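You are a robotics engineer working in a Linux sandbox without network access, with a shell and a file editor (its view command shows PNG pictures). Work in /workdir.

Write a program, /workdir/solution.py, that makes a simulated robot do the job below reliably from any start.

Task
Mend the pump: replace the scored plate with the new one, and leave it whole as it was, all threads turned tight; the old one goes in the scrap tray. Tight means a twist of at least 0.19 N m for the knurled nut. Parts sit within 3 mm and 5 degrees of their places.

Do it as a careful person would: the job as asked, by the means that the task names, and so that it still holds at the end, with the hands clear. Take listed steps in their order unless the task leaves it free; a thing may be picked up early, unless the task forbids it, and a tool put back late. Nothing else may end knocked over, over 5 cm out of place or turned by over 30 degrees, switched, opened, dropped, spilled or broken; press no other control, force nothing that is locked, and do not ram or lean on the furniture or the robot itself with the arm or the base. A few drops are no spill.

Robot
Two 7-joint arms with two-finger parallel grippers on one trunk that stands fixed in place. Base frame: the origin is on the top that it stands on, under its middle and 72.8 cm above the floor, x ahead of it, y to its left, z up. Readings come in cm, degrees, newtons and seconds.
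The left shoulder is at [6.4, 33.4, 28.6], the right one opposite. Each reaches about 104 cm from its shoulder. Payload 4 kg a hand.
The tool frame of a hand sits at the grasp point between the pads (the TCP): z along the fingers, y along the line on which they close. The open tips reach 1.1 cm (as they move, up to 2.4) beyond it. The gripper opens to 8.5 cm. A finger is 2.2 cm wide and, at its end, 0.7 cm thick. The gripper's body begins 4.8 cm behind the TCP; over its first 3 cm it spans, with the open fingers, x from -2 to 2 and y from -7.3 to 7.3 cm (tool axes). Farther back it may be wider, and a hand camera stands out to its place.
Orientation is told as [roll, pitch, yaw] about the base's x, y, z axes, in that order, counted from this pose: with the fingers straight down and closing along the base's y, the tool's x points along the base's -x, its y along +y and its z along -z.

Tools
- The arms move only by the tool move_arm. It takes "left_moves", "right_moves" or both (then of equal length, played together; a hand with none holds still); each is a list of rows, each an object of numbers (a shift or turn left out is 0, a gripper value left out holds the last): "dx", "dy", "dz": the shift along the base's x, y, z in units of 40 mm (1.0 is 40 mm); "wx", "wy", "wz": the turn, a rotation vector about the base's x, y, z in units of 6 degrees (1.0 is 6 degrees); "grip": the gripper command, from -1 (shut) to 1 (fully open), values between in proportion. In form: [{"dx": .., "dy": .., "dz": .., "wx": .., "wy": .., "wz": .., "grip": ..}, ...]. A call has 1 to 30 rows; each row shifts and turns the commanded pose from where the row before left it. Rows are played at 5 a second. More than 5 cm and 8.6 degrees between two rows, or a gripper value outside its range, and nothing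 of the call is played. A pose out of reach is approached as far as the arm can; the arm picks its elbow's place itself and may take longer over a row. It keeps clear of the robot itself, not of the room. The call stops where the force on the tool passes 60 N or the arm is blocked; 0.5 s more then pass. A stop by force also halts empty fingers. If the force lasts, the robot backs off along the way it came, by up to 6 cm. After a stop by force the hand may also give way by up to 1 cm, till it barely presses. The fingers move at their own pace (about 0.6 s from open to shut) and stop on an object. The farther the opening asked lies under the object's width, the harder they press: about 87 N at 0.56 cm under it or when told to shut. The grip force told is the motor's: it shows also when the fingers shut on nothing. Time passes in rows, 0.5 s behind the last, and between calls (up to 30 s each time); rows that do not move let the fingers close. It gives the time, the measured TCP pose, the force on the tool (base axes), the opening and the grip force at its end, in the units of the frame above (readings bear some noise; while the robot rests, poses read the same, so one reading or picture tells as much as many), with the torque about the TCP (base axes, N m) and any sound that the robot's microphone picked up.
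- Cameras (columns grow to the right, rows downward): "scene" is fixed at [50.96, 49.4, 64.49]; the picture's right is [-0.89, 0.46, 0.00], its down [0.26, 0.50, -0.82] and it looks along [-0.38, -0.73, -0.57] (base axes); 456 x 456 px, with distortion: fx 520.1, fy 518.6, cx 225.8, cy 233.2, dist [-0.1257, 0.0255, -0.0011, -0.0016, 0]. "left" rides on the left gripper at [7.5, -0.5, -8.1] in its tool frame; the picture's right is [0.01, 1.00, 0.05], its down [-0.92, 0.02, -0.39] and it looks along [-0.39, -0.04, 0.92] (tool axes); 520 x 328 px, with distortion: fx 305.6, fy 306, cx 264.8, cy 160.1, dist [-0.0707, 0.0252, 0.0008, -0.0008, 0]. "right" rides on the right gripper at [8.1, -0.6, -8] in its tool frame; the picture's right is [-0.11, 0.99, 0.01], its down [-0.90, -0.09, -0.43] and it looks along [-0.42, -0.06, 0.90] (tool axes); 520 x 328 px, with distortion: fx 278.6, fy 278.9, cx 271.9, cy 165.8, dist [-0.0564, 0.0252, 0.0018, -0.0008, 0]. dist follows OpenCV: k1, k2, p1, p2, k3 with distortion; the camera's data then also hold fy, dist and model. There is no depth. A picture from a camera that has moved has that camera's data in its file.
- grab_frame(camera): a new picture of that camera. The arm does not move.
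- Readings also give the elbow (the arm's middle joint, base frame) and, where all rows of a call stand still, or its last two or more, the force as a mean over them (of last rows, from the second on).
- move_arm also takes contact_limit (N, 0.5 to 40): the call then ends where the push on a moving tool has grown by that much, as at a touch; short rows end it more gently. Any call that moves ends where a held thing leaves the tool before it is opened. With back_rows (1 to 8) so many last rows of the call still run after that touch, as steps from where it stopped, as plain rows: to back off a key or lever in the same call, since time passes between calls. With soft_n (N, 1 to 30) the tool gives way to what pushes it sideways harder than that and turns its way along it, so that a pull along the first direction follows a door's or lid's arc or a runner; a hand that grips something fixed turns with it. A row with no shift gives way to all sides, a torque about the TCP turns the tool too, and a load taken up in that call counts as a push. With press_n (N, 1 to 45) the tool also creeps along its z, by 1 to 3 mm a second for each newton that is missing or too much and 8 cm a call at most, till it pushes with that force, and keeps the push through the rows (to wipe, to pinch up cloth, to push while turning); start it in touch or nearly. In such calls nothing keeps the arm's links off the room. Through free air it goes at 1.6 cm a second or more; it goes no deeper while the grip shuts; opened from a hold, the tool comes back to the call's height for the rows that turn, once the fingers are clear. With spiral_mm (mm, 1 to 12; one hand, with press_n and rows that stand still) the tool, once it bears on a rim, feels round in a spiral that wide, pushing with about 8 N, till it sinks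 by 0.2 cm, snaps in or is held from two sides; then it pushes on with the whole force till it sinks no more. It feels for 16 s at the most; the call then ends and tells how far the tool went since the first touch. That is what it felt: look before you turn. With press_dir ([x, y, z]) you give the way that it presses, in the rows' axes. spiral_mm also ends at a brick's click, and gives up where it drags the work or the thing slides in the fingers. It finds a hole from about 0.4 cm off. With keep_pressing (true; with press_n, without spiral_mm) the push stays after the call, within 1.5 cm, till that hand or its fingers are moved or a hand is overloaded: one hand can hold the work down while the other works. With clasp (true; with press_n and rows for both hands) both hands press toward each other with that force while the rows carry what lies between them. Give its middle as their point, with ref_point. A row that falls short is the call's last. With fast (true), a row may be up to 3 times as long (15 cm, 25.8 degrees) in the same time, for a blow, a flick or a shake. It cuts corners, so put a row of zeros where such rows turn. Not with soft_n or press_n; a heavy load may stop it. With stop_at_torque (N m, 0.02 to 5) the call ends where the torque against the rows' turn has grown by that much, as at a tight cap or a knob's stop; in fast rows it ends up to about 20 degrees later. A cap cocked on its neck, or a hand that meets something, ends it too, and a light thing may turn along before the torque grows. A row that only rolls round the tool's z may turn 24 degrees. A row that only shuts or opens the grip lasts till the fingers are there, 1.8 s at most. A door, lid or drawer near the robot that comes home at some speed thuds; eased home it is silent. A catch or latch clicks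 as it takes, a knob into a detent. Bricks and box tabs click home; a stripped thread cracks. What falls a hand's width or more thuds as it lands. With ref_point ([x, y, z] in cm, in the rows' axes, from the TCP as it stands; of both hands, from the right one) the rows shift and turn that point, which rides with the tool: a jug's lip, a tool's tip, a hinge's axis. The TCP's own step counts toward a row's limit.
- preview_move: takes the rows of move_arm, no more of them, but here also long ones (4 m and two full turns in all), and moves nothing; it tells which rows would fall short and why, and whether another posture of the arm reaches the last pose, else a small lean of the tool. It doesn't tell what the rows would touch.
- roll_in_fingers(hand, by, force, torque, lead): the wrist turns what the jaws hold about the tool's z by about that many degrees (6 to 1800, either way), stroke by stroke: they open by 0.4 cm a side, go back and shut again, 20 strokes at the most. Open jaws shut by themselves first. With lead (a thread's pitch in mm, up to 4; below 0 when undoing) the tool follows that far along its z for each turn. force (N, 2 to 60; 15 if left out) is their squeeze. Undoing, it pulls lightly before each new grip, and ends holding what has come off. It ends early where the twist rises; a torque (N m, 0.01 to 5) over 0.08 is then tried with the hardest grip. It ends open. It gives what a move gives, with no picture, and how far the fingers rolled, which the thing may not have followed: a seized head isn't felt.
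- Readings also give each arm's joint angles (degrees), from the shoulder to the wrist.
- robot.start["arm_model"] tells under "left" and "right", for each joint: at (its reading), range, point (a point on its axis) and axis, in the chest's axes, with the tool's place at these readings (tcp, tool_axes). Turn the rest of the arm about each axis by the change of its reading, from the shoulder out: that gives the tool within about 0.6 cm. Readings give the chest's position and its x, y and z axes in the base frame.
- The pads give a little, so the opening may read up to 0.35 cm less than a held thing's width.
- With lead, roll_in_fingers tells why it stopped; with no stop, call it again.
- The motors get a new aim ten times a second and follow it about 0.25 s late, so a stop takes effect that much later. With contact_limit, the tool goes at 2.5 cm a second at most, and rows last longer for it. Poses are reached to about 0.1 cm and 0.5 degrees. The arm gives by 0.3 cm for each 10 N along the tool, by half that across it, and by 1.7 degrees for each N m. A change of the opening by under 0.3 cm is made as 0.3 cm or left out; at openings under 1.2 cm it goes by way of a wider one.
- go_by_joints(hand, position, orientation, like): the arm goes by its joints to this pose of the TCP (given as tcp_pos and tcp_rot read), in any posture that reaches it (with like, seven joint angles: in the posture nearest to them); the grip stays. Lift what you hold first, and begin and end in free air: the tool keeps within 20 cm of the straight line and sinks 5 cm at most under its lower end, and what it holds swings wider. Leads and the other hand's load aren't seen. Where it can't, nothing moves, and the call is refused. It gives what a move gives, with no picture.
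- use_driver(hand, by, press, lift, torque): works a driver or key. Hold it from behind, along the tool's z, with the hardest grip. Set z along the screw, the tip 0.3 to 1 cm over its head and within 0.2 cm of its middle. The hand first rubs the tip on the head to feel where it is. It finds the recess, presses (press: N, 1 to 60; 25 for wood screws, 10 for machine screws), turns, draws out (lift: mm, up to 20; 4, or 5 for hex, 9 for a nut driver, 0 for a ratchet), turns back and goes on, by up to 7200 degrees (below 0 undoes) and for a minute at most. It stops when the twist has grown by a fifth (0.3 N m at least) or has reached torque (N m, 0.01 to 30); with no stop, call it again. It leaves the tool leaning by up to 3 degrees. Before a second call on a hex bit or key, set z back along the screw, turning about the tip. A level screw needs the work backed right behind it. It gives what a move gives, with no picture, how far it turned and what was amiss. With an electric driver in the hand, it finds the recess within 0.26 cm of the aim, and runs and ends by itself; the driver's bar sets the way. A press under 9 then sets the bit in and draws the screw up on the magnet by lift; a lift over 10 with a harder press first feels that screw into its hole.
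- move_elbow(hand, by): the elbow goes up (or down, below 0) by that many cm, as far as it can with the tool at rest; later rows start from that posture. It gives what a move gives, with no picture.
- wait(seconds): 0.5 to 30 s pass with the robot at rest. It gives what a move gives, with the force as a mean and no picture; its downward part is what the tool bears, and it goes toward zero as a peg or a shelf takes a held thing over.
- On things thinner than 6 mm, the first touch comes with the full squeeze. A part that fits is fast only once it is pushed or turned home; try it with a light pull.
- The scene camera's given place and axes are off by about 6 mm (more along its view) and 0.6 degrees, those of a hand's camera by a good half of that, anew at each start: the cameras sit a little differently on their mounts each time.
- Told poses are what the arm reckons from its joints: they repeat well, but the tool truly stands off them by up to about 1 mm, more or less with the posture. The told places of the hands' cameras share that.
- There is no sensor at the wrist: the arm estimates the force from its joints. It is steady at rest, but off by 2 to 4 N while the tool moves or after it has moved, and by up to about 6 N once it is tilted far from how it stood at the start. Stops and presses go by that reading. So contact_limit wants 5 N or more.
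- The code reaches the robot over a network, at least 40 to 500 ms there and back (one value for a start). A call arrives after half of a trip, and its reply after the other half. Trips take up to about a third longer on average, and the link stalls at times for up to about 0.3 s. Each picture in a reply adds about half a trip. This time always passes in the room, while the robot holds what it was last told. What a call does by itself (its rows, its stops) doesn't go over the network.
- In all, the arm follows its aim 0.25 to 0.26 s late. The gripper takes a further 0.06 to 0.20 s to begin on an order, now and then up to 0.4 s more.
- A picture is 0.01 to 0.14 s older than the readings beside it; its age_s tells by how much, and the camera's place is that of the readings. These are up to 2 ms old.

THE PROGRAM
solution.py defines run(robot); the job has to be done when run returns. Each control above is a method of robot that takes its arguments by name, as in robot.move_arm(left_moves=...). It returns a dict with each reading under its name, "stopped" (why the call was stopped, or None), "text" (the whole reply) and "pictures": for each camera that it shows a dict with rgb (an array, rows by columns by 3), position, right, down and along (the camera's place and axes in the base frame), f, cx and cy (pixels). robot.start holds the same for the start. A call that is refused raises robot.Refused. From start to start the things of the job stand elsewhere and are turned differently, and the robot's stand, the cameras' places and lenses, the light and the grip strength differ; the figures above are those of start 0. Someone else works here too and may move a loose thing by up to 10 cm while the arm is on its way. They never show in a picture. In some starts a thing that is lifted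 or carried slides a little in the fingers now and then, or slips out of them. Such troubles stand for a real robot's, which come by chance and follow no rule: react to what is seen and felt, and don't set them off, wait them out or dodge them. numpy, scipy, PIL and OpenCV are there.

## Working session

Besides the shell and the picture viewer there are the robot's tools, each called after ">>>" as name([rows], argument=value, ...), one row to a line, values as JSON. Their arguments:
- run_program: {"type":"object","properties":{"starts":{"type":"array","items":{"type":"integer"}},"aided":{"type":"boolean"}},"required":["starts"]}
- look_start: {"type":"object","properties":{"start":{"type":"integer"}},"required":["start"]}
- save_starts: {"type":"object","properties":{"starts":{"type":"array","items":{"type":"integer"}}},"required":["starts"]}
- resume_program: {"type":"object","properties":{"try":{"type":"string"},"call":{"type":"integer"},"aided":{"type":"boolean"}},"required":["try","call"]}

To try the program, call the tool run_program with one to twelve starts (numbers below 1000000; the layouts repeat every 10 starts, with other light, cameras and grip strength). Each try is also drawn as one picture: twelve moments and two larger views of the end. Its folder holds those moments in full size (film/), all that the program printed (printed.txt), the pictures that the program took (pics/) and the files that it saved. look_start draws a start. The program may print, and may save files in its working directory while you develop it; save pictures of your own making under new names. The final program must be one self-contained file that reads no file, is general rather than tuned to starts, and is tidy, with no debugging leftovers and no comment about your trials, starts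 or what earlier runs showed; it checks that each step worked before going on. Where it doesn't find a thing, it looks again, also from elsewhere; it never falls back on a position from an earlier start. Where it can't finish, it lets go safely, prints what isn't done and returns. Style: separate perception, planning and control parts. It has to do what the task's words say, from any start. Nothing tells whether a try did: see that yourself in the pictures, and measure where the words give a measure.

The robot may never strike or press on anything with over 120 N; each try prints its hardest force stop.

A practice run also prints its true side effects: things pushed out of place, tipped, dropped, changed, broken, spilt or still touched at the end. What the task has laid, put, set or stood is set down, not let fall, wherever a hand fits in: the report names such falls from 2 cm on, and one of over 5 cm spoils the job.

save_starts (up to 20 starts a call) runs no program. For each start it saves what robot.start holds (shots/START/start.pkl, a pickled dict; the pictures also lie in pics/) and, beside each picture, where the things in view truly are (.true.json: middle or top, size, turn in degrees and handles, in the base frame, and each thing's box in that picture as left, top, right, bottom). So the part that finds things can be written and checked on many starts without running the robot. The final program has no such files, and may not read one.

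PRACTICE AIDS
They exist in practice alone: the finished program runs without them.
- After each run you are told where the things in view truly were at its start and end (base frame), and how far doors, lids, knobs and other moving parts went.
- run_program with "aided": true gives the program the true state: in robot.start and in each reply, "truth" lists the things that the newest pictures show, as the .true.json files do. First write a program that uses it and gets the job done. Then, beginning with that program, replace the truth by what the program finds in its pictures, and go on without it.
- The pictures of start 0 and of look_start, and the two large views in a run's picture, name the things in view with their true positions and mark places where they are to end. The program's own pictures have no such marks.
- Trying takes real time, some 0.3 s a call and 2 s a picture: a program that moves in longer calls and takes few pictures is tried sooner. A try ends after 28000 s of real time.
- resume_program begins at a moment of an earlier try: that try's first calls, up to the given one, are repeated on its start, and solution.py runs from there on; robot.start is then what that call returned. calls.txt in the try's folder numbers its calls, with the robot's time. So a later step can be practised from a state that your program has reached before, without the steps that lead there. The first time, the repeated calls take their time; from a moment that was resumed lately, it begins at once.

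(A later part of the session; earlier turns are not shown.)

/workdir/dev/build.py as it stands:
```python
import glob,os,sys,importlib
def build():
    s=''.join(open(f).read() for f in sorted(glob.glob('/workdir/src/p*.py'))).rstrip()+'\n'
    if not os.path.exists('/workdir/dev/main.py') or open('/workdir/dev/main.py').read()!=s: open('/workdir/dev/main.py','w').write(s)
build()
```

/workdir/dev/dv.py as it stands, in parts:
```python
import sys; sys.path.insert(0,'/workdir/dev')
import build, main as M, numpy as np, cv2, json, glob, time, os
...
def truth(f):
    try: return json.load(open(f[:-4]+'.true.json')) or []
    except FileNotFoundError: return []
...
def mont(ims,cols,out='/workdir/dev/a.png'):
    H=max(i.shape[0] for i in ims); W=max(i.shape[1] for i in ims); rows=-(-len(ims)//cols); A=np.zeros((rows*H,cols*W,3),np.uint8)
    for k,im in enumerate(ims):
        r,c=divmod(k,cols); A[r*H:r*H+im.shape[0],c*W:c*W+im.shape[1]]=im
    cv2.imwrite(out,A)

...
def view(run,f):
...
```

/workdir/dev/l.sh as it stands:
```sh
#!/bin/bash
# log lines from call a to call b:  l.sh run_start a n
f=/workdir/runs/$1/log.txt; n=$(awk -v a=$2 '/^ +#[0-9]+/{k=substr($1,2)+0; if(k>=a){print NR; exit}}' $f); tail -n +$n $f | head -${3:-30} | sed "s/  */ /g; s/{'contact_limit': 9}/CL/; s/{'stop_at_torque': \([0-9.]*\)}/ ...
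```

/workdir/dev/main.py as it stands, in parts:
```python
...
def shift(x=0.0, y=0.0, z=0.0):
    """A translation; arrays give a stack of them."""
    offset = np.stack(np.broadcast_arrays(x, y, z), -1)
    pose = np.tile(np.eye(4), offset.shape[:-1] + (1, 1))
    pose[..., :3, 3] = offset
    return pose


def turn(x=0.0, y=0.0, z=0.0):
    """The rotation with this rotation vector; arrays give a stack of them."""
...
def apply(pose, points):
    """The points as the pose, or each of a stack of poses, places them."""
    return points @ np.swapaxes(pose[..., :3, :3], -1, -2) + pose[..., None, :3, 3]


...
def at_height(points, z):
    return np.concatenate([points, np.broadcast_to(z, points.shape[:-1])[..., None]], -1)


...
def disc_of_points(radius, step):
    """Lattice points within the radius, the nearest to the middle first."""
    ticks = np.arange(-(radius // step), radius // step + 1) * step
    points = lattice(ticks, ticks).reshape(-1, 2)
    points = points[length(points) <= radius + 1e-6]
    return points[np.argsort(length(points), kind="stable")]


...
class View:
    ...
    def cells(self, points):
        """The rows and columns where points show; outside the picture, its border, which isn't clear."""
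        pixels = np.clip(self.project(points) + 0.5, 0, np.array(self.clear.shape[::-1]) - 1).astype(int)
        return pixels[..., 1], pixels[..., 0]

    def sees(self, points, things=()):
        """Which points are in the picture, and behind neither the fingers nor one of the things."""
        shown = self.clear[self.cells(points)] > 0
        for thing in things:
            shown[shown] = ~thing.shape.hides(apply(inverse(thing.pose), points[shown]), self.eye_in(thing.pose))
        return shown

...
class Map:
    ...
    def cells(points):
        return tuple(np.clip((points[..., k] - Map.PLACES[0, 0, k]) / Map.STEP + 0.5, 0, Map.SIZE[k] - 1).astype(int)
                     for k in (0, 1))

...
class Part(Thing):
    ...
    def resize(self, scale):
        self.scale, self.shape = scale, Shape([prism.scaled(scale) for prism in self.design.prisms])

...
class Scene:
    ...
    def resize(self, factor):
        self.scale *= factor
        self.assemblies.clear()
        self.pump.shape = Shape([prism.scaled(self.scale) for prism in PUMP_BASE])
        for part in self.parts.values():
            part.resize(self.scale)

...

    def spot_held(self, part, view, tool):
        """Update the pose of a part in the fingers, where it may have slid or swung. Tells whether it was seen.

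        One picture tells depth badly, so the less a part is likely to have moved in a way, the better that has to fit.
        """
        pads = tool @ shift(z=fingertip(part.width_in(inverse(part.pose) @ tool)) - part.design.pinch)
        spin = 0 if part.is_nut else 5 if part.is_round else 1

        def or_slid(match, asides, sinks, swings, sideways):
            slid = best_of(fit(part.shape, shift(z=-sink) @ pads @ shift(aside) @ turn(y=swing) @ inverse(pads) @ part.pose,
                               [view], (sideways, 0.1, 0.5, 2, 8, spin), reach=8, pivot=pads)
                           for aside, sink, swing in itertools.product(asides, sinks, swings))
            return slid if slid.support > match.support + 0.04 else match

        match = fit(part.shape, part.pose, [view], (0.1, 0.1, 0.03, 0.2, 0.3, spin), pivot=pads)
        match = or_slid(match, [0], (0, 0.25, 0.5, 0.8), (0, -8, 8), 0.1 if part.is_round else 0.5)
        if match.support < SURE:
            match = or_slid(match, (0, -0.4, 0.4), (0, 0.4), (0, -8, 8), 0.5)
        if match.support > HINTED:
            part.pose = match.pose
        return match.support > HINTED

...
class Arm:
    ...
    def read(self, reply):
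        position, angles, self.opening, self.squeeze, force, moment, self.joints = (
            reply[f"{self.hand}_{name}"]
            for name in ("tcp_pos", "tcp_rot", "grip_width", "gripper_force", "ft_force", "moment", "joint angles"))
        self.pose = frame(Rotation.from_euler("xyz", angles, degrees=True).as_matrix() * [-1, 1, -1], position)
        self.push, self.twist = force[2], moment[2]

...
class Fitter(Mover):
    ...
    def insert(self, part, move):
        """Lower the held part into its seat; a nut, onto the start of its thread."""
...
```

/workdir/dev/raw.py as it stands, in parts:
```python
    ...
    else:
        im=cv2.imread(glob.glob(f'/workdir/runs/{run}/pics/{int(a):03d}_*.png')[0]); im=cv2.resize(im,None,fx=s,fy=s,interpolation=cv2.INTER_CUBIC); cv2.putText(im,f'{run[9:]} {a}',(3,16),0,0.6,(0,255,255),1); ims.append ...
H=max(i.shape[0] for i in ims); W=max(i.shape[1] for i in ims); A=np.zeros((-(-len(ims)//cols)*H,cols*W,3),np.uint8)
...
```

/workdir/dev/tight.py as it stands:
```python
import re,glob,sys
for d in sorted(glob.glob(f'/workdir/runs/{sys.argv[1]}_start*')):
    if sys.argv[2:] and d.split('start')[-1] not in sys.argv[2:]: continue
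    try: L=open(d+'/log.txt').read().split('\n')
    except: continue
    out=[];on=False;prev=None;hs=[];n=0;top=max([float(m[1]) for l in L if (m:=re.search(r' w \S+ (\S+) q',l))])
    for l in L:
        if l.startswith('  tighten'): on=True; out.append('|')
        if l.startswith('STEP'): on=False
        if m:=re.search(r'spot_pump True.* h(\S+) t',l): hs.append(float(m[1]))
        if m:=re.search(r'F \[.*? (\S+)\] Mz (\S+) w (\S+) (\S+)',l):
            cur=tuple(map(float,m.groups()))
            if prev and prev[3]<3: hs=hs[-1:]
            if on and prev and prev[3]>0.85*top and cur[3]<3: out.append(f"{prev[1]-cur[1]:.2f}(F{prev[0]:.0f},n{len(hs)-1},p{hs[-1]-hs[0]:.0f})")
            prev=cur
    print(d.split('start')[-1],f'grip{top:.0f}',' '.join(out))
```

```bash
cd /workdir && cat > /tmp/sw2.py <<'EOF'
import sys; sys.path.insert(0,'/workdir/dev')
from dv import *
import re
for run,k in [('020_start208',846),('023_start219',829),('029_start276',593),('035_start413',719),('036_start455',659),('035_start420',616)]:
    L=open(f'runs/{run}/log.txt').read().split('\n'); i=next(i for i,l in enumerate(L) if re.match(rf' +{k}_\w+.png spot_held',l)); j=max(j for j in range(i) if 'spot_held' in L[j])
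    print('==',run)
    for l in L[j:i+1]:
        if '#' in l or 'spot_held' in l: print('  ',re.sub(' +',' ',l)[:175])
    a,b=(truth(f'runs/{run}/pics/'+L[x].split()[0]) for x in (j,i))
    for x in a:
        ys=[y for y in b if y['name']==x['name'] and 'centre' in y]
        if ys and 'centre' in x:
            d=min(np.linalg.norm(np.subtract(x['centre'],y['centre'])) for y in ys)
            if d>0.15: print('     moved',x['name'],round(d,1))
EOF
python /tmp/sw2.py; cat > /tmp/col2.py <<'EOF'
import sys; sys.path.insert(0,'/workdir/dev')
from dv import *
rows=[]
for run in sorted(glob.glob('runs/0[23]*_start*')):
    n=0
    for f in sorted(glob.glob(run+'/pics/*.pk'))[8:60]:
        f=f[:-3]+'.png'; t=[x for x in truth(f) if x['name']=='scrap tray' and 'centre' in x]
        if not t: continue
        v=view(run,f); pts=apply(shift(*t[0]['centre'])@turn(z=t[0]['yaw']),at_height(disc_of_points(4,1),-1)); pts=pts[v.sees(pts)]
        if len(pts)<40: continue
        hsv=cv2.cvtColor(cv2.blur(v.image,(3,3)),cv2.COLOR_RGB2HSV)[v.cells(pts)]; hsv[:,0]=(hsv[:,0]+60)%360-60
        m=np.median(hsv,0)
        if m[1]>0.3: rows.append(m); n+=1
        if n>=2: break
a=np.array(rows); print(len(a))
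for k in range(3): print(np.percentile(a[:,k],[0,2,10,50,90,98,100]).round(2))
EOF
python /tmp/col2.py; grep -n "^REST\b\|^REST =" -A3 src/p1_shapes.py
```

```text
== 020_start208
    820_left.png spot_held cover True 0.33/0.84/0.84x19 held (21.44,-22.58,10.45 h100.5 t0.4) ERR [-0.06 0.02 0.02] yaw 0.5 truetilt 1 0.2s
    #766 1327.3 l 6 [ 18.16 -18.62 13.31] [ 0. -9.9 100.4] F [-0. 2. -5.] Mz -0.02 w 5.73 37.4 q [76 46 -1 71 1 73 2] 
    #767 1328.5 l 3 {'contact_limit': 9} [ 18.12 -18.62 12.45] [ 0. -9.9 100.4] F [-1. 1. -3.] Mz 0.1 w 5.73 37.0 q [76 46 -1 71 2 72 2] 
    #768 1330.2 l 11 {'contact_limit': 9} [ 18.15 -18.74 11.54] [ -0.1 -10. 100.6] F [-1. 3. -3.] Mz -0.04 w 5.73 37.0 q [76 47 -1 71 2 71 2] STOP stopped in row 6 (left hand): t
    #769 1331.4 l 9 {'contact_limit': 9} [ 18.13 -18.62 11.5 ] [ -0.1 -10.1 100.6] F [-1. -0. -2.] Mz -0.04 w 5.73 37.0 q [76 47 -2 72 2 71 2] STOP stopped in row 3 (left hand): 
    #770 1335.4 l 17 [ 18.17 -18.67 11.5 ] [ -0.2 -10.4 100.5] F [-3. 5. 3.] Mz 0.07 w 5.73 37.8 q [76 48 -2 71 2 72 2] 
    #771 1336.7 l 9 {'contact_limit': 9} [ 18.18 -18.66 11.5 ] [ 0. -10.2 100.7] F [-3. 3. -1.] Mz 0.06 w 5.73 37.7 q [76 48 -2 71 2 72 1] STOP stopped in row 3 (left hand): the 
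    #772 1340.7 l 17 [ 18.16 -18.71 11.5 ] [ -0.2 -10.3 100.8] F [-2. 3. 2.] Mz 0.07 w 5.73 37.4 q [76 48 -2 71 2 72 1] 
    #773 1341.9 l 9 {'contact_limit': 9} [ 18.13 -18.68 11.51] [ -0.1 -10. 100.9] F [-1. 1. -2.] Mz 0.08 w 5.73 37.0 q [76 47 -2 71 2 71 1] STOP stopped in row 3 (left hand): the
    #774 1345.9 l 17 [ 18.1 -18.65 11.51] [ 0. -10.1 100.5] F [-1. 2. 4.] Mz 0.04 w 5.73 37.3 q [76 47 -2 71 2 71 1] 
    #775 1347.1 l 9 {'contact_limit': 9} [ 18.09 -18.62 11.49] [ -0.2 -10.1 100.7] F [-1. 3. -3.] Mz 0.06 w 5.73 37.1 q [76 47 -2 72 2 71 1] STOP stopped in row 3 (left hand): th
    #776 1351.1 l 17 [ 18.05 -18.61 11.47] [ -0.2 -10.1 100.5] F [-1. 4. 1.] Mz 0.05 w 5.73 37.5 q [76 47 -2 72 2 71 1] 
    #777 1352.2 l 9 {'contact_limit': 9} [ 18.07 -18.67 11.51] [ 0.1 -10.2 100.5] F [-1. 2. -3.] Mz 0.04 w 5.73 37.4 q [76 48 -2 71 2 72 1] STOP stopped in row 3 (left hand): the
    #778 1356.2 l 17 [ 18.1 -18.62 11.49] [ -0.3 -10.1 100.6] F [-1. 1. 3.] Mz 0.04 w 5.73 37.2 q [76 47 -2 72 2 71 1] 
   MISHAP #778 the cover doesn't go into its seat
    #779 1358.2 l 7 {'contact_limit': 9} [ 18.1 -18.62 13.47] [ 0.1 -9.9 100.5] F [-0. 1. -4.] Mz -0.22 w 5.73 37.5 q [76 46 -3 70 2 74 1] 
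    #781 1361.6 l 13 [ 30.96 -18.98 17.4 ] [ 0.1 0.1 104.8] F [-0. 4. -5.] Mz -0.04 w 5.73 37.0 q [63 42 -3 69 2 69 10] 
    #784 1369.8 l 30 [13.98 -6.2 12.05] [ 0. -0.1 -138. ] F [ 0. 2. -4.] Mz 0.09 w 5.73 37.4 q [ 100 28 31 112 -20 45 -100] 
    #785 1371.7 l 6 [ 9.46 -8.72 17.41] [ 0. -0.2 -119.8] F [ 0. 2. -6.] Mz -0.05 w 5.73 37.2 q [ 112 26 38 105 -19 56 -126] 
    #787 1374.9 l move_elbow {'by': 15} [ 9.46 -8.73 17.44] [ 0. -0.2 -119.8] F [ 1. 0. -5.] Mz -0.04 w 5.73 36.8 q [ 106 25 29 104 -15 55 -131] ['left hand out of reach, approac
    #789 1381.3 l 28 [ 21.67 -22.9 13.66] [ 0.1 -10.1 100.3] F [-2. 1. -3.] Mz -0.07 w 5.69 31.5 q [ 70 54 -11 55 10 82 0] 
    846_left.png spot_held cover True 0.14/0.86/0.39x19 held (21.63,-22.78,10.27 h100.5 t11.8) ERR [ 0.02 0.04 -0.07] yaw 0.5 truetilt 12 0.2s
     moved pump cover 0.2
== 023_start219
    824_right.png spot_held new plate True 0.70/0.79/0.79x2 held (46.01,27.10,0.57 h-20.5 t0.4) ERR [0.01 0.1 0.07] yaw -0.5 truetilt 0 0.0s
    #767 1534.2 r move_elbow {'by': 15} [45.88 27.15 3.07] [ 0. -4.8 -20.4] F [-3. 1. -3.] Mz -0.15 w 4.56 24.2 q [ 55 76 -21 24 25 80 96] ['right hand out of reach, approached a
    #769 1541.1 r 28 [14.25 5.92 11.69] [ -0.4 -4.5 -93.2] F [-2. 0. -3.] Mz -0.07 w 4.56 20.5 q [ 70 30 -11 107 7 48 2] 
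    829_right.png spot_held new plate True 0.28/0.69/0.25x19 held (14.28,5.85,8.81 h-93.3 t6.0) ERR [-0.02 0.02 0. ] yaw -0.3 truetilt 6 0.2s
     moved new plate 39.0
== 029_start276
    589_left.png spot_held scored plate True 0.75/0.75/0.26x13 held (14.10,-14.47,10.26 h-82.8 t0.1) ERR [ 0. -0.07 0.07] yaw 0.2 truetilt 0 0.1s
    #541 963.4 l 17 [16.96 7.51 6.99] [-0.1 -5.4 77. ] F [-1. 1. -4.] Mz 0.06 w 4.65 16.7 q [ 71 25 1 132 5 28 29] 
    593_left.png spot_held scored plate True 0.20/0.81/0.81x13 held (16.94,7.57,4.15 h-102.8 t10.1) ERR [-0.04 0.02 0.06] yaw 0.2 truetilt 10 0.1s
     moved scored plate 23.0
== 035_start413
    715_left.png spot_held scored plate True 0.81/0.84/0.26x13 held (22.50,26.62,9.76 h-139.6 t0.0) ERR [-0.1 0.02 -0.04] yaw 0.4 truetilt 0 0.1s
    #662 1223.8 l 30 [54.27 55.84 4.11] [ 0.2 -19.5 -117.3] F [-0. -1. 2.] Mz 0.23 w 4.64 50.2 q [-28 58 6 66 -16 74 -23] 
    #663 1226.2 l 9 [43.86 63.6 6.88] [ 0. -20.2 -110. ] F [-1. -0. -4.] Mz 0.24 w 4.64 49.8 q [-40 52 9 76 -15 73 -16] 
    719_left.png spot_held scored plate True 0.13/0.31/0.19x31 held (43.33,62.00,4.73 h-108.3 t12.6) ERR [-0.05 0.06 -0.17] yaw 1.7 truetilt 20 0.3s
     moved scored plate 41.3
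     moved scrap tray 6.6
== 036_start455
    624_left.png spot_held new plate True 0.81/0.82/0.35x13 held (10.84,-12.38,9.65 h85.5 t0.3) ERR [-0.06 0.02 0.05] yaw 0.5 truetilt 0 0.1s
    #575 996.5 l 4 {'contact_limit': 9} [ 11.1 -11.01 10.98] [ 0.4 -20.4 85.7] F [-0. 1. -2.] Mz 0.04 w 4.56 22.1 q [ 74 47 -20 81 16 76 -3] 
    #576 997.4 l 2 [ 10.98 -11.03 10.92] [ -0.1 -20.2 85.9] F [-1. 1. -1.] Mz -0.09 w 4.56 22.1 q [ 75 46 -20 81 16 75 -4] 
    #577 998.4 l 2 [ 11.04 -10.92 11.04] [ -0.1 -20.2 85.9] F [-1. 1. -1.] Mz -0.13 w 4.56 22.2 q [ 74 46 -20 82 16 75 -4] 
    #578 999.3 l 2 [ 11.03 -11.03 10.88] [ 0.4 -20.6 85.7] F [ 0. 1. -3.] Mz -0.09 w 4.56 22.4 q [ 74 47 -20 81 16 76 -3] 
    #579 1001.5 l 15 {'contact_limit': 9} [ 11.02 -11.08 8.65] [ 0.3 -20.5 85.8] F [ 0. -0. -2.] Mz -0.08 w 4.56 22.0 q [ 75 49 -19 82 16 73 -4] STOP stopped in row 8 (left hand)
    #580 1002.6 l 9 {'contact_limit': 9} [ 11.02 -11.08 8.65] [ 0.3 -20.5 85.8] F [ 0. 0. -2.] Mz -0.1 w 4.56 22.4 q [ 75 49 -19 82 16 73 -4] STOP stopped in row 3 (left hand): t
    #581 1006.6 l 17 [ 11.01 -11.06 8.64] [ 0. -20.1 85.9] F [1. 1. 4.] Mz -0.37 w 4.56 21.8 q [ 75 48 -19 82 16 73 -4] 
    #582 1007.7 l 9 {'contact_limit': 9} [ 11.01 -11.06 8.64] [ -0.1 -20.1 85.9] F [ 0. 0. -1.] Mz -0.1 w 4.56 22.3 q [ 75 48 -19 82 16 72 -4] STOP stopped in row 3 (left hand): 
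    #583 1011.6 l 17 [ 11.02 -11.07 8.64] [ 0. -20.2 85.9] F [0. 2. 6.] Mz -0.07 w 4.56 22.4 q [ 75 48 -19 82 16 73 -4] 
    #584 1012.8 l 9 {'contact_limit': 9} [ 11.02 -11.07 8.64] [ 0. -20.2 85.9] F [ 0. 0. -1.] Mz -0.06 w 4.56 22.0 q [ 75 48 -19 82 16 73 -4] STOP stopped in row 3 (left hand): t
    #585 1016.8 l 17 [ 11.02 -11.06 8.64] [ 0.2 -20. 85.8] F [0. 2. 4.] Mz -0.1 w 4.56 22.7 q [ 75 48 -19 82 16 72 -4] 
    #586 1017.8 l 9 {'contact_limit': 9} [ 11.02 -11.06 8.64] [ 0.2 -20. 85.7] F [ 0. 0. -1.] Mz -0.1 w 4.56 22.7 q [ 75 48 -19 82 16 72 -4] STOP stopped in row 2 (left hand): th
    #587 1021.8 l 17 [ 11.03 -11.07 8.63] [ 0.2 -20.2 85.6] F [0. 2. 4.] Mz -0.37 w 4.56 22.1 q [ 75 48 -19 82 16 73 -4] 
    #588 1022.9 l 9 {'contact_limit': 9} [ 11.03 -11.07 8.63] [ 0.1 -20.2 85.7] F [ 0. 1. -1.] Mz -0.1 w 4.56 22.4 q [ 75 48 -19 82 16 73 -4] STOP stopped in row 3 (left hand): t
    #589 1026.8 l 17 [ 11.03 -11.07 8.63] [ 0.2 -20.2 85.8] F [0. 2. 4.] Mz -0.08 w 4.56 21.7 q [ 75 48 -19 82 16 73 -4] 
   MISHAP #589 the new plate doesn't go into its seat
    #590 1028.1 l 10 {'contact_limit': 9} [ 11.04 -10.99 8.63] [ 0.2 -20.2 85.8] F [ 0. 3. -2.] Mz -0.03 w 4.56 21.8 q [ 75 48 -19 82 16 72 -4] STOP stopped in row 3 (left hand):
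    #591 1032.0 l 17 [ 11.03 -11. 8.63] [ 0.3 -20.3 85.8] F [ 0. 4. -5.] Mz -0.05 w 4.56 22.2 q [ 74 48 -19 82 16 73 -4] 
    #592 1033.1 l 10 {'contact_limit': 9} [ 11.03 -11. 8.63] [ 0.3 -20.3 85.8] F [ 0. 1. -4.] Mz -0.04 w 4.56 22.3 q [ 75 48 -19 82 16 73 -4] STOP stopped in row 3 (left hand): t
    #593 1037.0 l 17 [ 11.03 -11.01 8.64] [ 0.4 -20.4 85.8] F [ 0. 3. -5.] Mz -0.04 w 4.56 22.5 q [ 74 48 -19 82 16 73 -4] 
    #594 1038.1 l 10 {'contact_limit': 9} [ 11.02 -11. 8.64] [ 0.3 -20.4 85.9] F [ 0. 1. -4.] Mz -0.02 w 4.56 22.7 q [ 74 48 -19 82 16 73 -4] STOP stopped in row 3 (left hand): t
    #595 1042.0 l 17 [ 11.05 -11.01 8.65] [ 0.2 -20.1 85.8] F [ 3. 2. -5.] Mz -0.03 w 4.56 22.4 q [ 74 48 -19 82 16 72 -4] 
    #596 1043.2 l 10 {'contact_limit': 9} [ 10.91 -10.88 8.65] [ 0.4 -20.1 85.9] F [-1. 3. -6.] Mz -0.01 w 4.56 22.1 q [ 74 48 -19 83 16 72 -4] STOP stopped in row 3 (left hand):
    #597 1047.1 l 17 [ 10.96 -10.96 8.67] [ 0.2 -20.1 86.2] F [-0. 4. -7.] Mz 0.19 w 4.56 22.0 q [ 75 48 -19 82 16 72 -4] 
    #598 1048.2 l 10 {'contact_limit': 9} [ 11.04 -10.88 8.69] [ 0.3 -20.1 85.8] F [-0. 6. -6.] Mz -0.21 w 4.56 22.7 q [ 74 48 -19 83 16 72 -4] STOP stopped in row 3 (left hand):
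    #599 1052.1 l 17 [ 11.03 -10.97 8.7 ] [ 0.2 -20.1 86. ] F [-0. 1. -7.] Mz -0.13 w 4.56 22.9 q [ 74 48 -19 82 16 72 -4] 
    #600 1053.3 l 10 {'contact_limit': 9} [ 11.02 -10.72 8.7 ] [ 0.3 -20.3 85.9] F [-2. 6. -4.] Mz -0.15 w 4.56 22.9 q [ 74 48 -19 83 16 72 -4] STOP stopped in row 3 (left hand):
    #601 1057.2 l 17 [ 11.01 -10.84 9.03] [ 0.2 -20.6 85.8] F [ 0. 5. -2.] Mz -0.16 w 4.56 22.2 q [ 75 48 -19 82 16 73 -4] 
    #602 1059.8 l 10 {'contact_limit': 9} [ 11.25 -10.36 12.02] [ 0.3 -19.9 85.6] F [-1. 0. -2.] Mz 0.01 w 4.56 22.2 q [ 74 45 -20 82 15 76 -3] 
    #604 1063.7 l 16 [ 24.32 -13.67 18.29] [ 0.2 -0.2 89.9] F [ 0. 1. -2.] Mz -0.11 w 4.56 22.0 q [ 55 35 -22 85 14 63 10] 
    #607 1068.5 l 18 [ 11.04 -10.53 12.05] [ -0.1 -20.1 86.5] F [-1. 1. -3.] Mz 0.0 w 4.56 21.9 q [ 74 45 -20 82 15 76 -4] 
    659_left.png spot_held new plate True 0.10/0.79/0.15x13 held (10.97,-11.78,9.33 h86.7 t9.5) ERR [-0.03 -0.03 0.03] yaw 0.7 truetilt 9 0.1s
     moved new plate 0.7
     moved pump base 0.4
== 035_start420
    612_right.png spot_held new plate True 0.68/0.73/0.24x13 held (12.12,4.64,0.68 h94.2 t1.0) ERR [ 0.03 -0.06 0. ] yaw 0.2 truetilt 0 0.1s
    #559 1208.3 r move_elbow {'by': 15} [12.05 6.28 3.07] [ -2.9 -20.2 -84.9] F [ 1. 1. -3.] Mz -0.02 w 4.88 31.8 q [81 48 -2 94 3 58 10] ['right hand out of reach, approached as
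    #561 1213.8 r 21 [ 20.01 -21.18 12.08] [ -1.6 -20.3 -85.3] F [ 1. 1. -5.] Mz -0.02 w 4.85 31.4 q [ 61 16 3 136 14 46 26] 
    616_right.png spot_held new plate True 0.12/0.72/0.39x13 held (20.09,-22.76,9.31 h94.1 t8.1) ERR [-0.01 -0. -0.08] yaw 0.1 truetilt 8 0.1s
     moved new plate 29.9
144
[-12.41 -10.12  -6.62   3.83  11.41  18.97  25.27]
[0.52 0.61 0.68 0.78 0.87 0.91 0.95]
[0.72 0.94 1.25 1.58 1.88 2.04 2.14]
253:REST = Design([block(11.0, 5.95, 0, 0.4, "brass"), *[block(1.25, 3.5, 0.4, 1.5, "brass").placed(shift(x)) for x in (-4, 4)]],
254-              seat=np.eye(4), entry=0, period=180, width=5.95)
255-
256-
```

```bash
cd /workdir && cat > /tmp/col2.py <<'EOF'
import sys; sys.path.insert(0,'/workdir/dev')
from dv import *
rows=[]
for run in sorted(glob.glob('runs/0[23]*_start*')):
    n=0
    for f in sorted(glob.glob(run+'/pics/*.pk'))[8:60]:
        f=f[:-3]+'.png'; t=[x for x in truth(f) if x['name']=='scrap tray' and 'centre' in x]
        if not t: continue
        v=view(run,f); pts=apply(shift(*t[0]['centre'])@turn(z=t[0]['yaw']),at_height(disc_of_points(4,1),-1)); pts=pts[v.sees(pts)]
        if len(pts)<40: continue
        hsv=cv2.cvtColor(cv2.blur(v.image,(3,3)),cv2.COLOR_RGB2HSV)[v.cells(pts)]; hsv[:,0]=(hsv[:,0]+60)%360-60
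        m=np.median(hsv,0)
        if m[1]>0.3: rows.append((m[0],m[1],f)); n+=1
        if n>=2: break
rows.sort(reverse=True); ims=[]
for h,s,f in rows[:12]:
    im=cv2.resize(cv2.imread(f),None,fx=.6,fy=.6); cv2.putText(im,f'{f[5:17]} {h:.0f} {s:.2f}',(3,16),0,0.5,(0,255,255),1); ims.append(im)
mont(ims,4)
EOF
python /tmp/col2.py
```

```text
(no output)
```

View /workdir/dev/a.png

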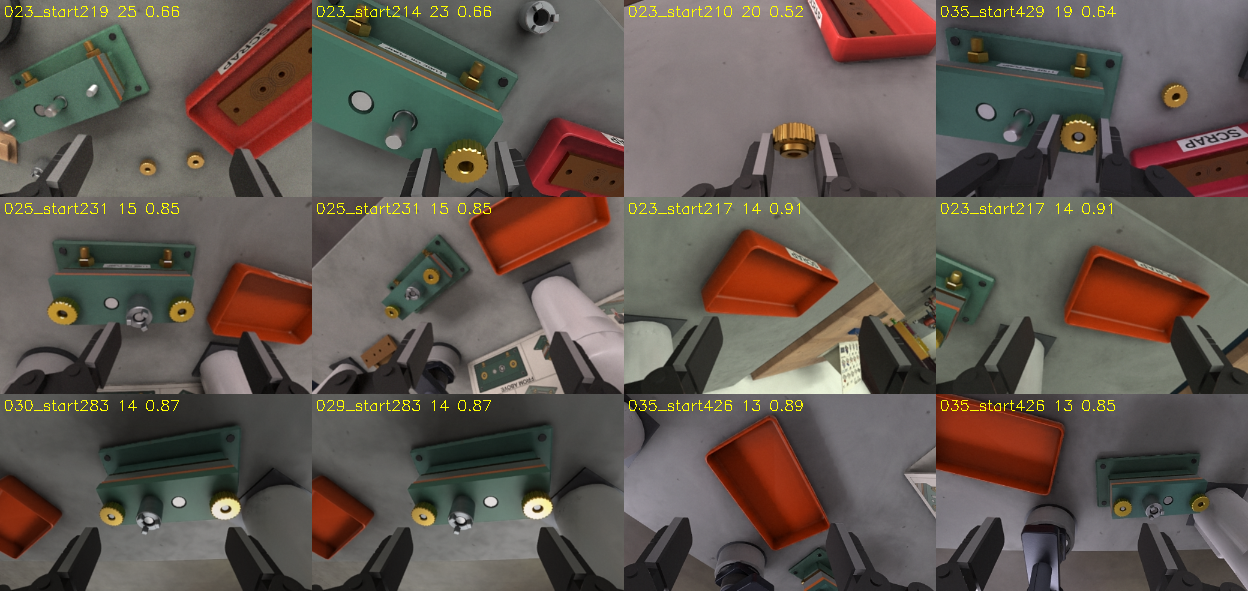

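```bash
cd /workdir && bash dev/l.sh 036_start444 862 44 215 | grep -v "^Trying\|^ recover"; grep -m1 -A12 "#871" runs/036_start444/log.txt | grep -i "short" | cut -c1-600; python dev/tight.py 036 | grep "^445" | cut -c1-2400
```

```text
 #863 1820.9 r move_elbow {'by': 15} [-1.22 -52.83 18.57] [0.3 0.1 -44.7] F [-0 -0 1] Mz -0.01 w 8.53 0.1 q [-69 -5 39 136 4 48 -119] ['right hand out of reach, approached as far as the arm can']
 #865 1824.8 r 16 [-3.22 -59.7 18.54] [-0.2 -0.1 74.5] F [-1 0 1] Mz 0.08 w 8.53 0.0 q [-77 7 36 126 -6 49 11] 
 look_at [-0.18 -56.83 -0.44] 30 10.47
 #867 1825.8 r move_elbow {'by': 15} [-3.19 -59.7 18.55] [-0.2 0 74.4] F [-1 0 1] Mz 0.07 w 8.53 0.0 q [-77 7 36 126 -6 49 11] ['right hand out of reach, approached as far as the arm can']
 #869 1829.8 r 17 [3.82 -57.98 18.54] [0.2 0.2 -164.7] F [0 -0 1] Mz 0.04 w 8.53 0.0 q [-72 2 24 130 -1 48 113] 
 932 locate seal plate 4 22 0s
 look_at [-0.18 39.17 -0.44] 30 None
 PREVIEW right hand would fall short: row 27, 28, 29, 30 (row 27: the arm would meet the other arm; short by 0.6 cm and 0.0 degrees; another posture of the arm reaches the last pose)
MISHAP #871 the arm has no way to where it is needed
 PREVIEW right hand would fall short: row 26, 27, 28, 29, 30 (row 26: the arm would meet the robot's body; short by 4.5 cm and 4.0 degrees; another posture of the arm reaches the last pose)
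MISHAP #872 the arm has no way to where it is needed
 PREVIEW right hand would fall short: row 26, 27, 28, 29, 30 (row 26: the arm would meet the other arm; short by 3.7 cm and 2.0 degrees; another posture of the arm reaches the last pose)
MISHAP #873 the arm has no way to where it is needed
 PREVIEW right hand would fall short: row 26, 27, 28, 29, 30 (row 26: the arm would meet the other arm; short by 1.1 cm and 0.0 degrees; another posture of the arm reaches the last pose)
MISHAP #874 the arm has no way to where it is needed
 PREVIEW right hand would fall short: row 25, 26, 27, 28, 29, 30 (row 25: the arm would meet the other arm; short by 0.7 cm and 0.0 degrees; another posture of the arm reaches the last pose)
MISHAP #875 the arm has no way to where it is needed
MISHAP #875 the arm can't get a look
 look_at [-0.18 39.17 -0.44] 30 -20.11
 #877 1838.0 r 30 [29.55 9.94 15.99] [-26.8 -12.3 173.5] F [-2 -0 1] Mz -0.2 w 8.53 0.1 q [30 28 -21 111 -30 30 -32] 
 #878 1840.4 r 9 [13.41 26.43 15.47] [-19.7 -29.9 170.2] F [-2 1 1] Mz -0.18 w 8.53 0.1 q [56 41 -18 90 -33 40 -59] 
 look_at [-0.18 39.17 -0.44] 30 94.89
 #881 1847.8 r 26 [-10.86 34.28 15.09] [31.5 -17.1 -19.8] F [-1 -1 1] Mz -0.05 w 8.53 0.0 q [100 61 -46 60 77 80 15] 
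 look_at [-0.18 39.17 -0.44] 30 209.89
 #883 1848.8 r move_elbow {'by': 15} [-10.82 34.29 15.14] [31.5 -17 -19.8] F [-2 -1 0] Mz -0.07 w 8.53 0.1 q [100 61 -46 61 77 80 15] ['right hand out of reach, approached as far as the arm can']
 #885 1851.1 r 8 [-11.87 31.88 13.41] [10.7 -34.3 26.6] F [0 0 0] Mz 0.07 w 8.53 0.1 q [99 62 -50 67 81 81 53] 
 948 locate seal plate 3 22 0s
 look_at [23.82 -80.83 -0.44] 30 None
 #887 1852.2 r move_elbow {'by': 15} [-11.86 31.88 13.41] [10.7 -34.3 26.5] F [0 0 0] Mz 0.07 w 8.53 0.0 q [99 62 -50 67 81 81 53] ['right hand out of reach, approached as far as the arm can']
 PREVIEW right hand would fall short: row 3, 4, 5, 6, 7, 8, 9, 10, 11, 12, 13, 14, 15, 16, 17, 18, 19, 20, 21, 22, 23, 24, 25, 26, 27, 28, 29, 30 (row 3: the arm would meet the robot's body; short by 5.7 cm and 9.0 
MISHAP #888 the arm has no way to where it is needed
 #889 1853.3 r move_elbow {'by': 15} [-11.86 31.88 13.41] [10.7 -34.3 26.5] F [0 1 0] Mz 0.05 w 8.53 0.0 q [99 62 -50 67 81 81 53] ['right hand out of reach, approached as far as the arm can']
 PREVIEW right hand would fall short: row 3, 4, 5, 6, 7, 8, 9, 10, 11, 12, 13, 14, 15, 16, 17, 18, 19, 20, 21, 22, 23, 24, 25, 26, 27, 28, 29, 30 (row 3: the arm would meet the robot's body; short by 5.9 cm and 10.0
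MISHAP #890 the arm has no way to where it is needed
 #891 1854.4 r move_elbow {'by': 15} [-11.86 31.88 13.41] [10.7 -34.3 26.5] F [0 1 0] Mz 0.05 w 8.53 0.0 q [99 62 -50 67 81 81 53] ['right hand out of reach, approached as far as the arm can']
 PREVIEW right hand would fall short: row 3, 4, 5, 6, 7, 8, 9, 10, 11, 12, 13, 14, 15, 16, 17, 18, 19, 20, 21, 22, 23, 24, 25, 26, 27, 28, 29, 30 (row 3: the arm would meet the robot's body; short by 5.8 cm and 8.0 
MISHAP #892 the arm has no way to where it is needed
 #893 1855.5 r move_elbow {'by': 15} [-11.86 31.88 13.41] [10.7 -34.3 26.5] F [0 1 0] Mz 0.07 w 8.53 0.1 q [99 62 -50 67 81 81 53] ['right hand out of reach, approached as far as the arm can']
 PREVIEW right hand would fall short: row 3, 4, 5, 6, 7, 8, 9, 10, 11, 12, 13, 14, 15, 16, 17, 18, 19, 20, 21, 22, 23, 24, 25, 26, 27, 28, 29, 30 (row 3: the arm would meet the robot's body; short by 5.8 cm and 8.0 
MISHAP #894 the arm has no way to where it is needed
 #895 1856.5 r move_elbow {'by': 15} [-11.86 31.88 13.41] [10.7 -34.3 26.5] F [0 0 0] Mz 0.06 w 8.53 0.1 q [99 62 -50 67 81 81 53] ['right hand out of reach, approached as far as the arm can']
 PREVIEW right hand would fall short: row 3, 4, 5, 6, 7, 8, 9, 10, 11, 12, 13, 14, 15, 16, 17, 18, 19, 20, 21, 22, 23, 24, 25, 26, 27, 28, 29, 30 (row 3: the arm would meet the robot's body; short by 6.2 cm and 12.0
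MISHAP #896 the arm has no way to where it is needed
MISHAP #896 the arm can't get a look
      PREVIEW right hand would fall short: row 26, 27, 28, 29, 30 (row 26: the arm would meet the robot's body; short by 4.5 cm and 4.0 degrees; another posture of the arm reaches the last pose)
      PREVIEW right hand would fall short: row 26, 27, 28, 29, 30 (row 26: the arm would meet the other arm; short by 3.7 cm and 2.0 degrees; another posture of the arm reaches the last pose)
      PREVIEW right hand would fall short: row 26, 27, 28, 29, 30 (row 26: the arm would meet the other arm; short by 1.1 cm and 0.0 degrees; another posture of the arm reaches the last pose)
      PREVIEW right hand would fall short: row 25, 26, 27, 28, 29, 30 (row 25: the arm would meet the other arm; short by 0.7 cm and 0.0 degrees; another posture of the arm reaches the last pose)
445 grip56 | 0.01(F6,n15,p-0) 0.09(F7,n14,p-4) 0.21(F19,n2,p-6) 0.40(F26,n1,p-1) 0.25(F22,n1,p-0) 0.13(F20,n1,p-0) 0.09(F15,n2,p-0) 0.15(F10,n3,p-4) | 0.22(F11,n2,p-7) 0.12(F19,n1,p0) 0.20(F12,n3,p-8) 0.34(F22,n1,p-0) 0.14(F20,n1,p-0) 0.21(F16,n2,p0) 0.21(F14,n2,p-6) 0.30(F21,n1,p-3) | 0.12(F19,n1,p-0) 0.19(F14,n2,p-2) 0.14(F14,n1,p-8) 0.35(F20,n1,p0) 0.16(F15,n2,p-0) 0.17(F12,n2,p-9) 0.22(F21,n1,p-0) 0.00(F20,n1,p-0) | 0.20(F17,n2,p-2) 0.32(F15,n1,p-7) 0.29(F22,n1,p-0) 0.22(F16,n2,p-0) 0.31(F15,n2,p-6) 0.32(F23,n1,p-0) 0.10(F19,n1,p-0) 0.26(F20,n1,p-7) | 0.34(F25,n1,p-0) 0.32(F21,n1,p-0) 0.18(F21,n1,p-0) 0.17(F15,n2,p-7) 0.30(F25,n1,p-3) 0.28(F24,n1,p-2) 0.32(F24,n1,p-2) 0.32(F20,n1,p-0) | 0.29(F16,n2,p-0) 0.14(F15,n1,p-9) 0.37(F23,n1,p-4) 0.36(F26,n1,p-1) 0.31(F20,n1,p-0) 0.24(F19,n1,p-0) 0.26(F14,n2,p-6) 0.32(F24,n1,p-5) | 0.31(F27,n1,p-8) 0.31(F28,n1,p-3) 0.36(F23,n1,p-1) 0.23(F19,n1,p-0) 0.24(F17,n2,p-6) 0.24(F26,n1,p-6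) | 0.29(F26,n1,p-6) 0.23(F27,n1,p-3) 0.36(F26,n1,p-1) 0.27(F23,n1,p-2) 0.21(F19,n1,p-0) 0.20(F13,n2,p-4) 0.46(F23,n1,p-8) | 0.34(F28,n1,p-8) 0.40(F26,n1,p-2) | 0.01(F25,n1,p0) -0.02(F22,n1,p0) 0.03(F14,n20,p-0) 0.19(F10,n7,p-10) 0.31(F24,n1,p-0) 0.21(F14,n2,p-0) 0.18(F18,n2,p-7) 0.21(F21,n1,p-0) | 0.10(F19,n1,p0) 0.22(F13,n2,p0) 0.25(F15,n1,p-4) 0.25(F24,n1,p-3) 0.19(F14,n2,p0) 0.25(F16,n2,p-7) 0.23(F20,n1,p0) 0.18(F22,n1,p0) | 0.20(F14,n2,p0) 0.11(F17,n1,p-4) 0.37(F20,n1,p0) 0.21(F15,n2,p-0) 0.10(F13,n2,p-0) 0.07(F14,n2,p-9) 0.21(F20,n1,p0) -0.06(F19,n1,p0) | 0.05(F14,n2,p-3) 0.26(F12,n2,p-10) 0.01(F18,n1,p0) 0.34(F14,n2,p-0) 0.32(F13,n3,p-9) | 0.38(F23,n1,p-3) 0.23(F16,n2,p-0) 0.22(F17,n2,p-8) 0.10(F20,n1,p0) -0.06(F19,n1,p0) 0.18(F16,n2,p-1) 0.26(F14,n2,p-0) 0.25(F11,n3,p-10) | 0.22(F17,n2,p0) 0.08(F14,n2,p0) 0.25(F12,n2,p-11) 0.07(F21,n1,p0) 0.35(F18,n2,p-1) 0.27(F15,n2,p0) 0.04(F16,n1,p-9) 0.13(F20,n1,p0) | 0.13(F16,n2,p0) 0.25(F14,n2,p-9) 0.22(F25,n1,p-1) -0.06(F18,n1,p0) 0.27(F13,n2,p0) 0.24(F15,n1,p-9) 0.20(F22,n1,p0) 0.10(F15,n2,p0) | 0.24(F15,n2,p-8) 0.21(F23,n1,p-0) -0.02(F18,n1,p0) 0.31(F16,n2,p0) 0.37(F11,n2,p-0) 0.30(F16,n2,p0)
```

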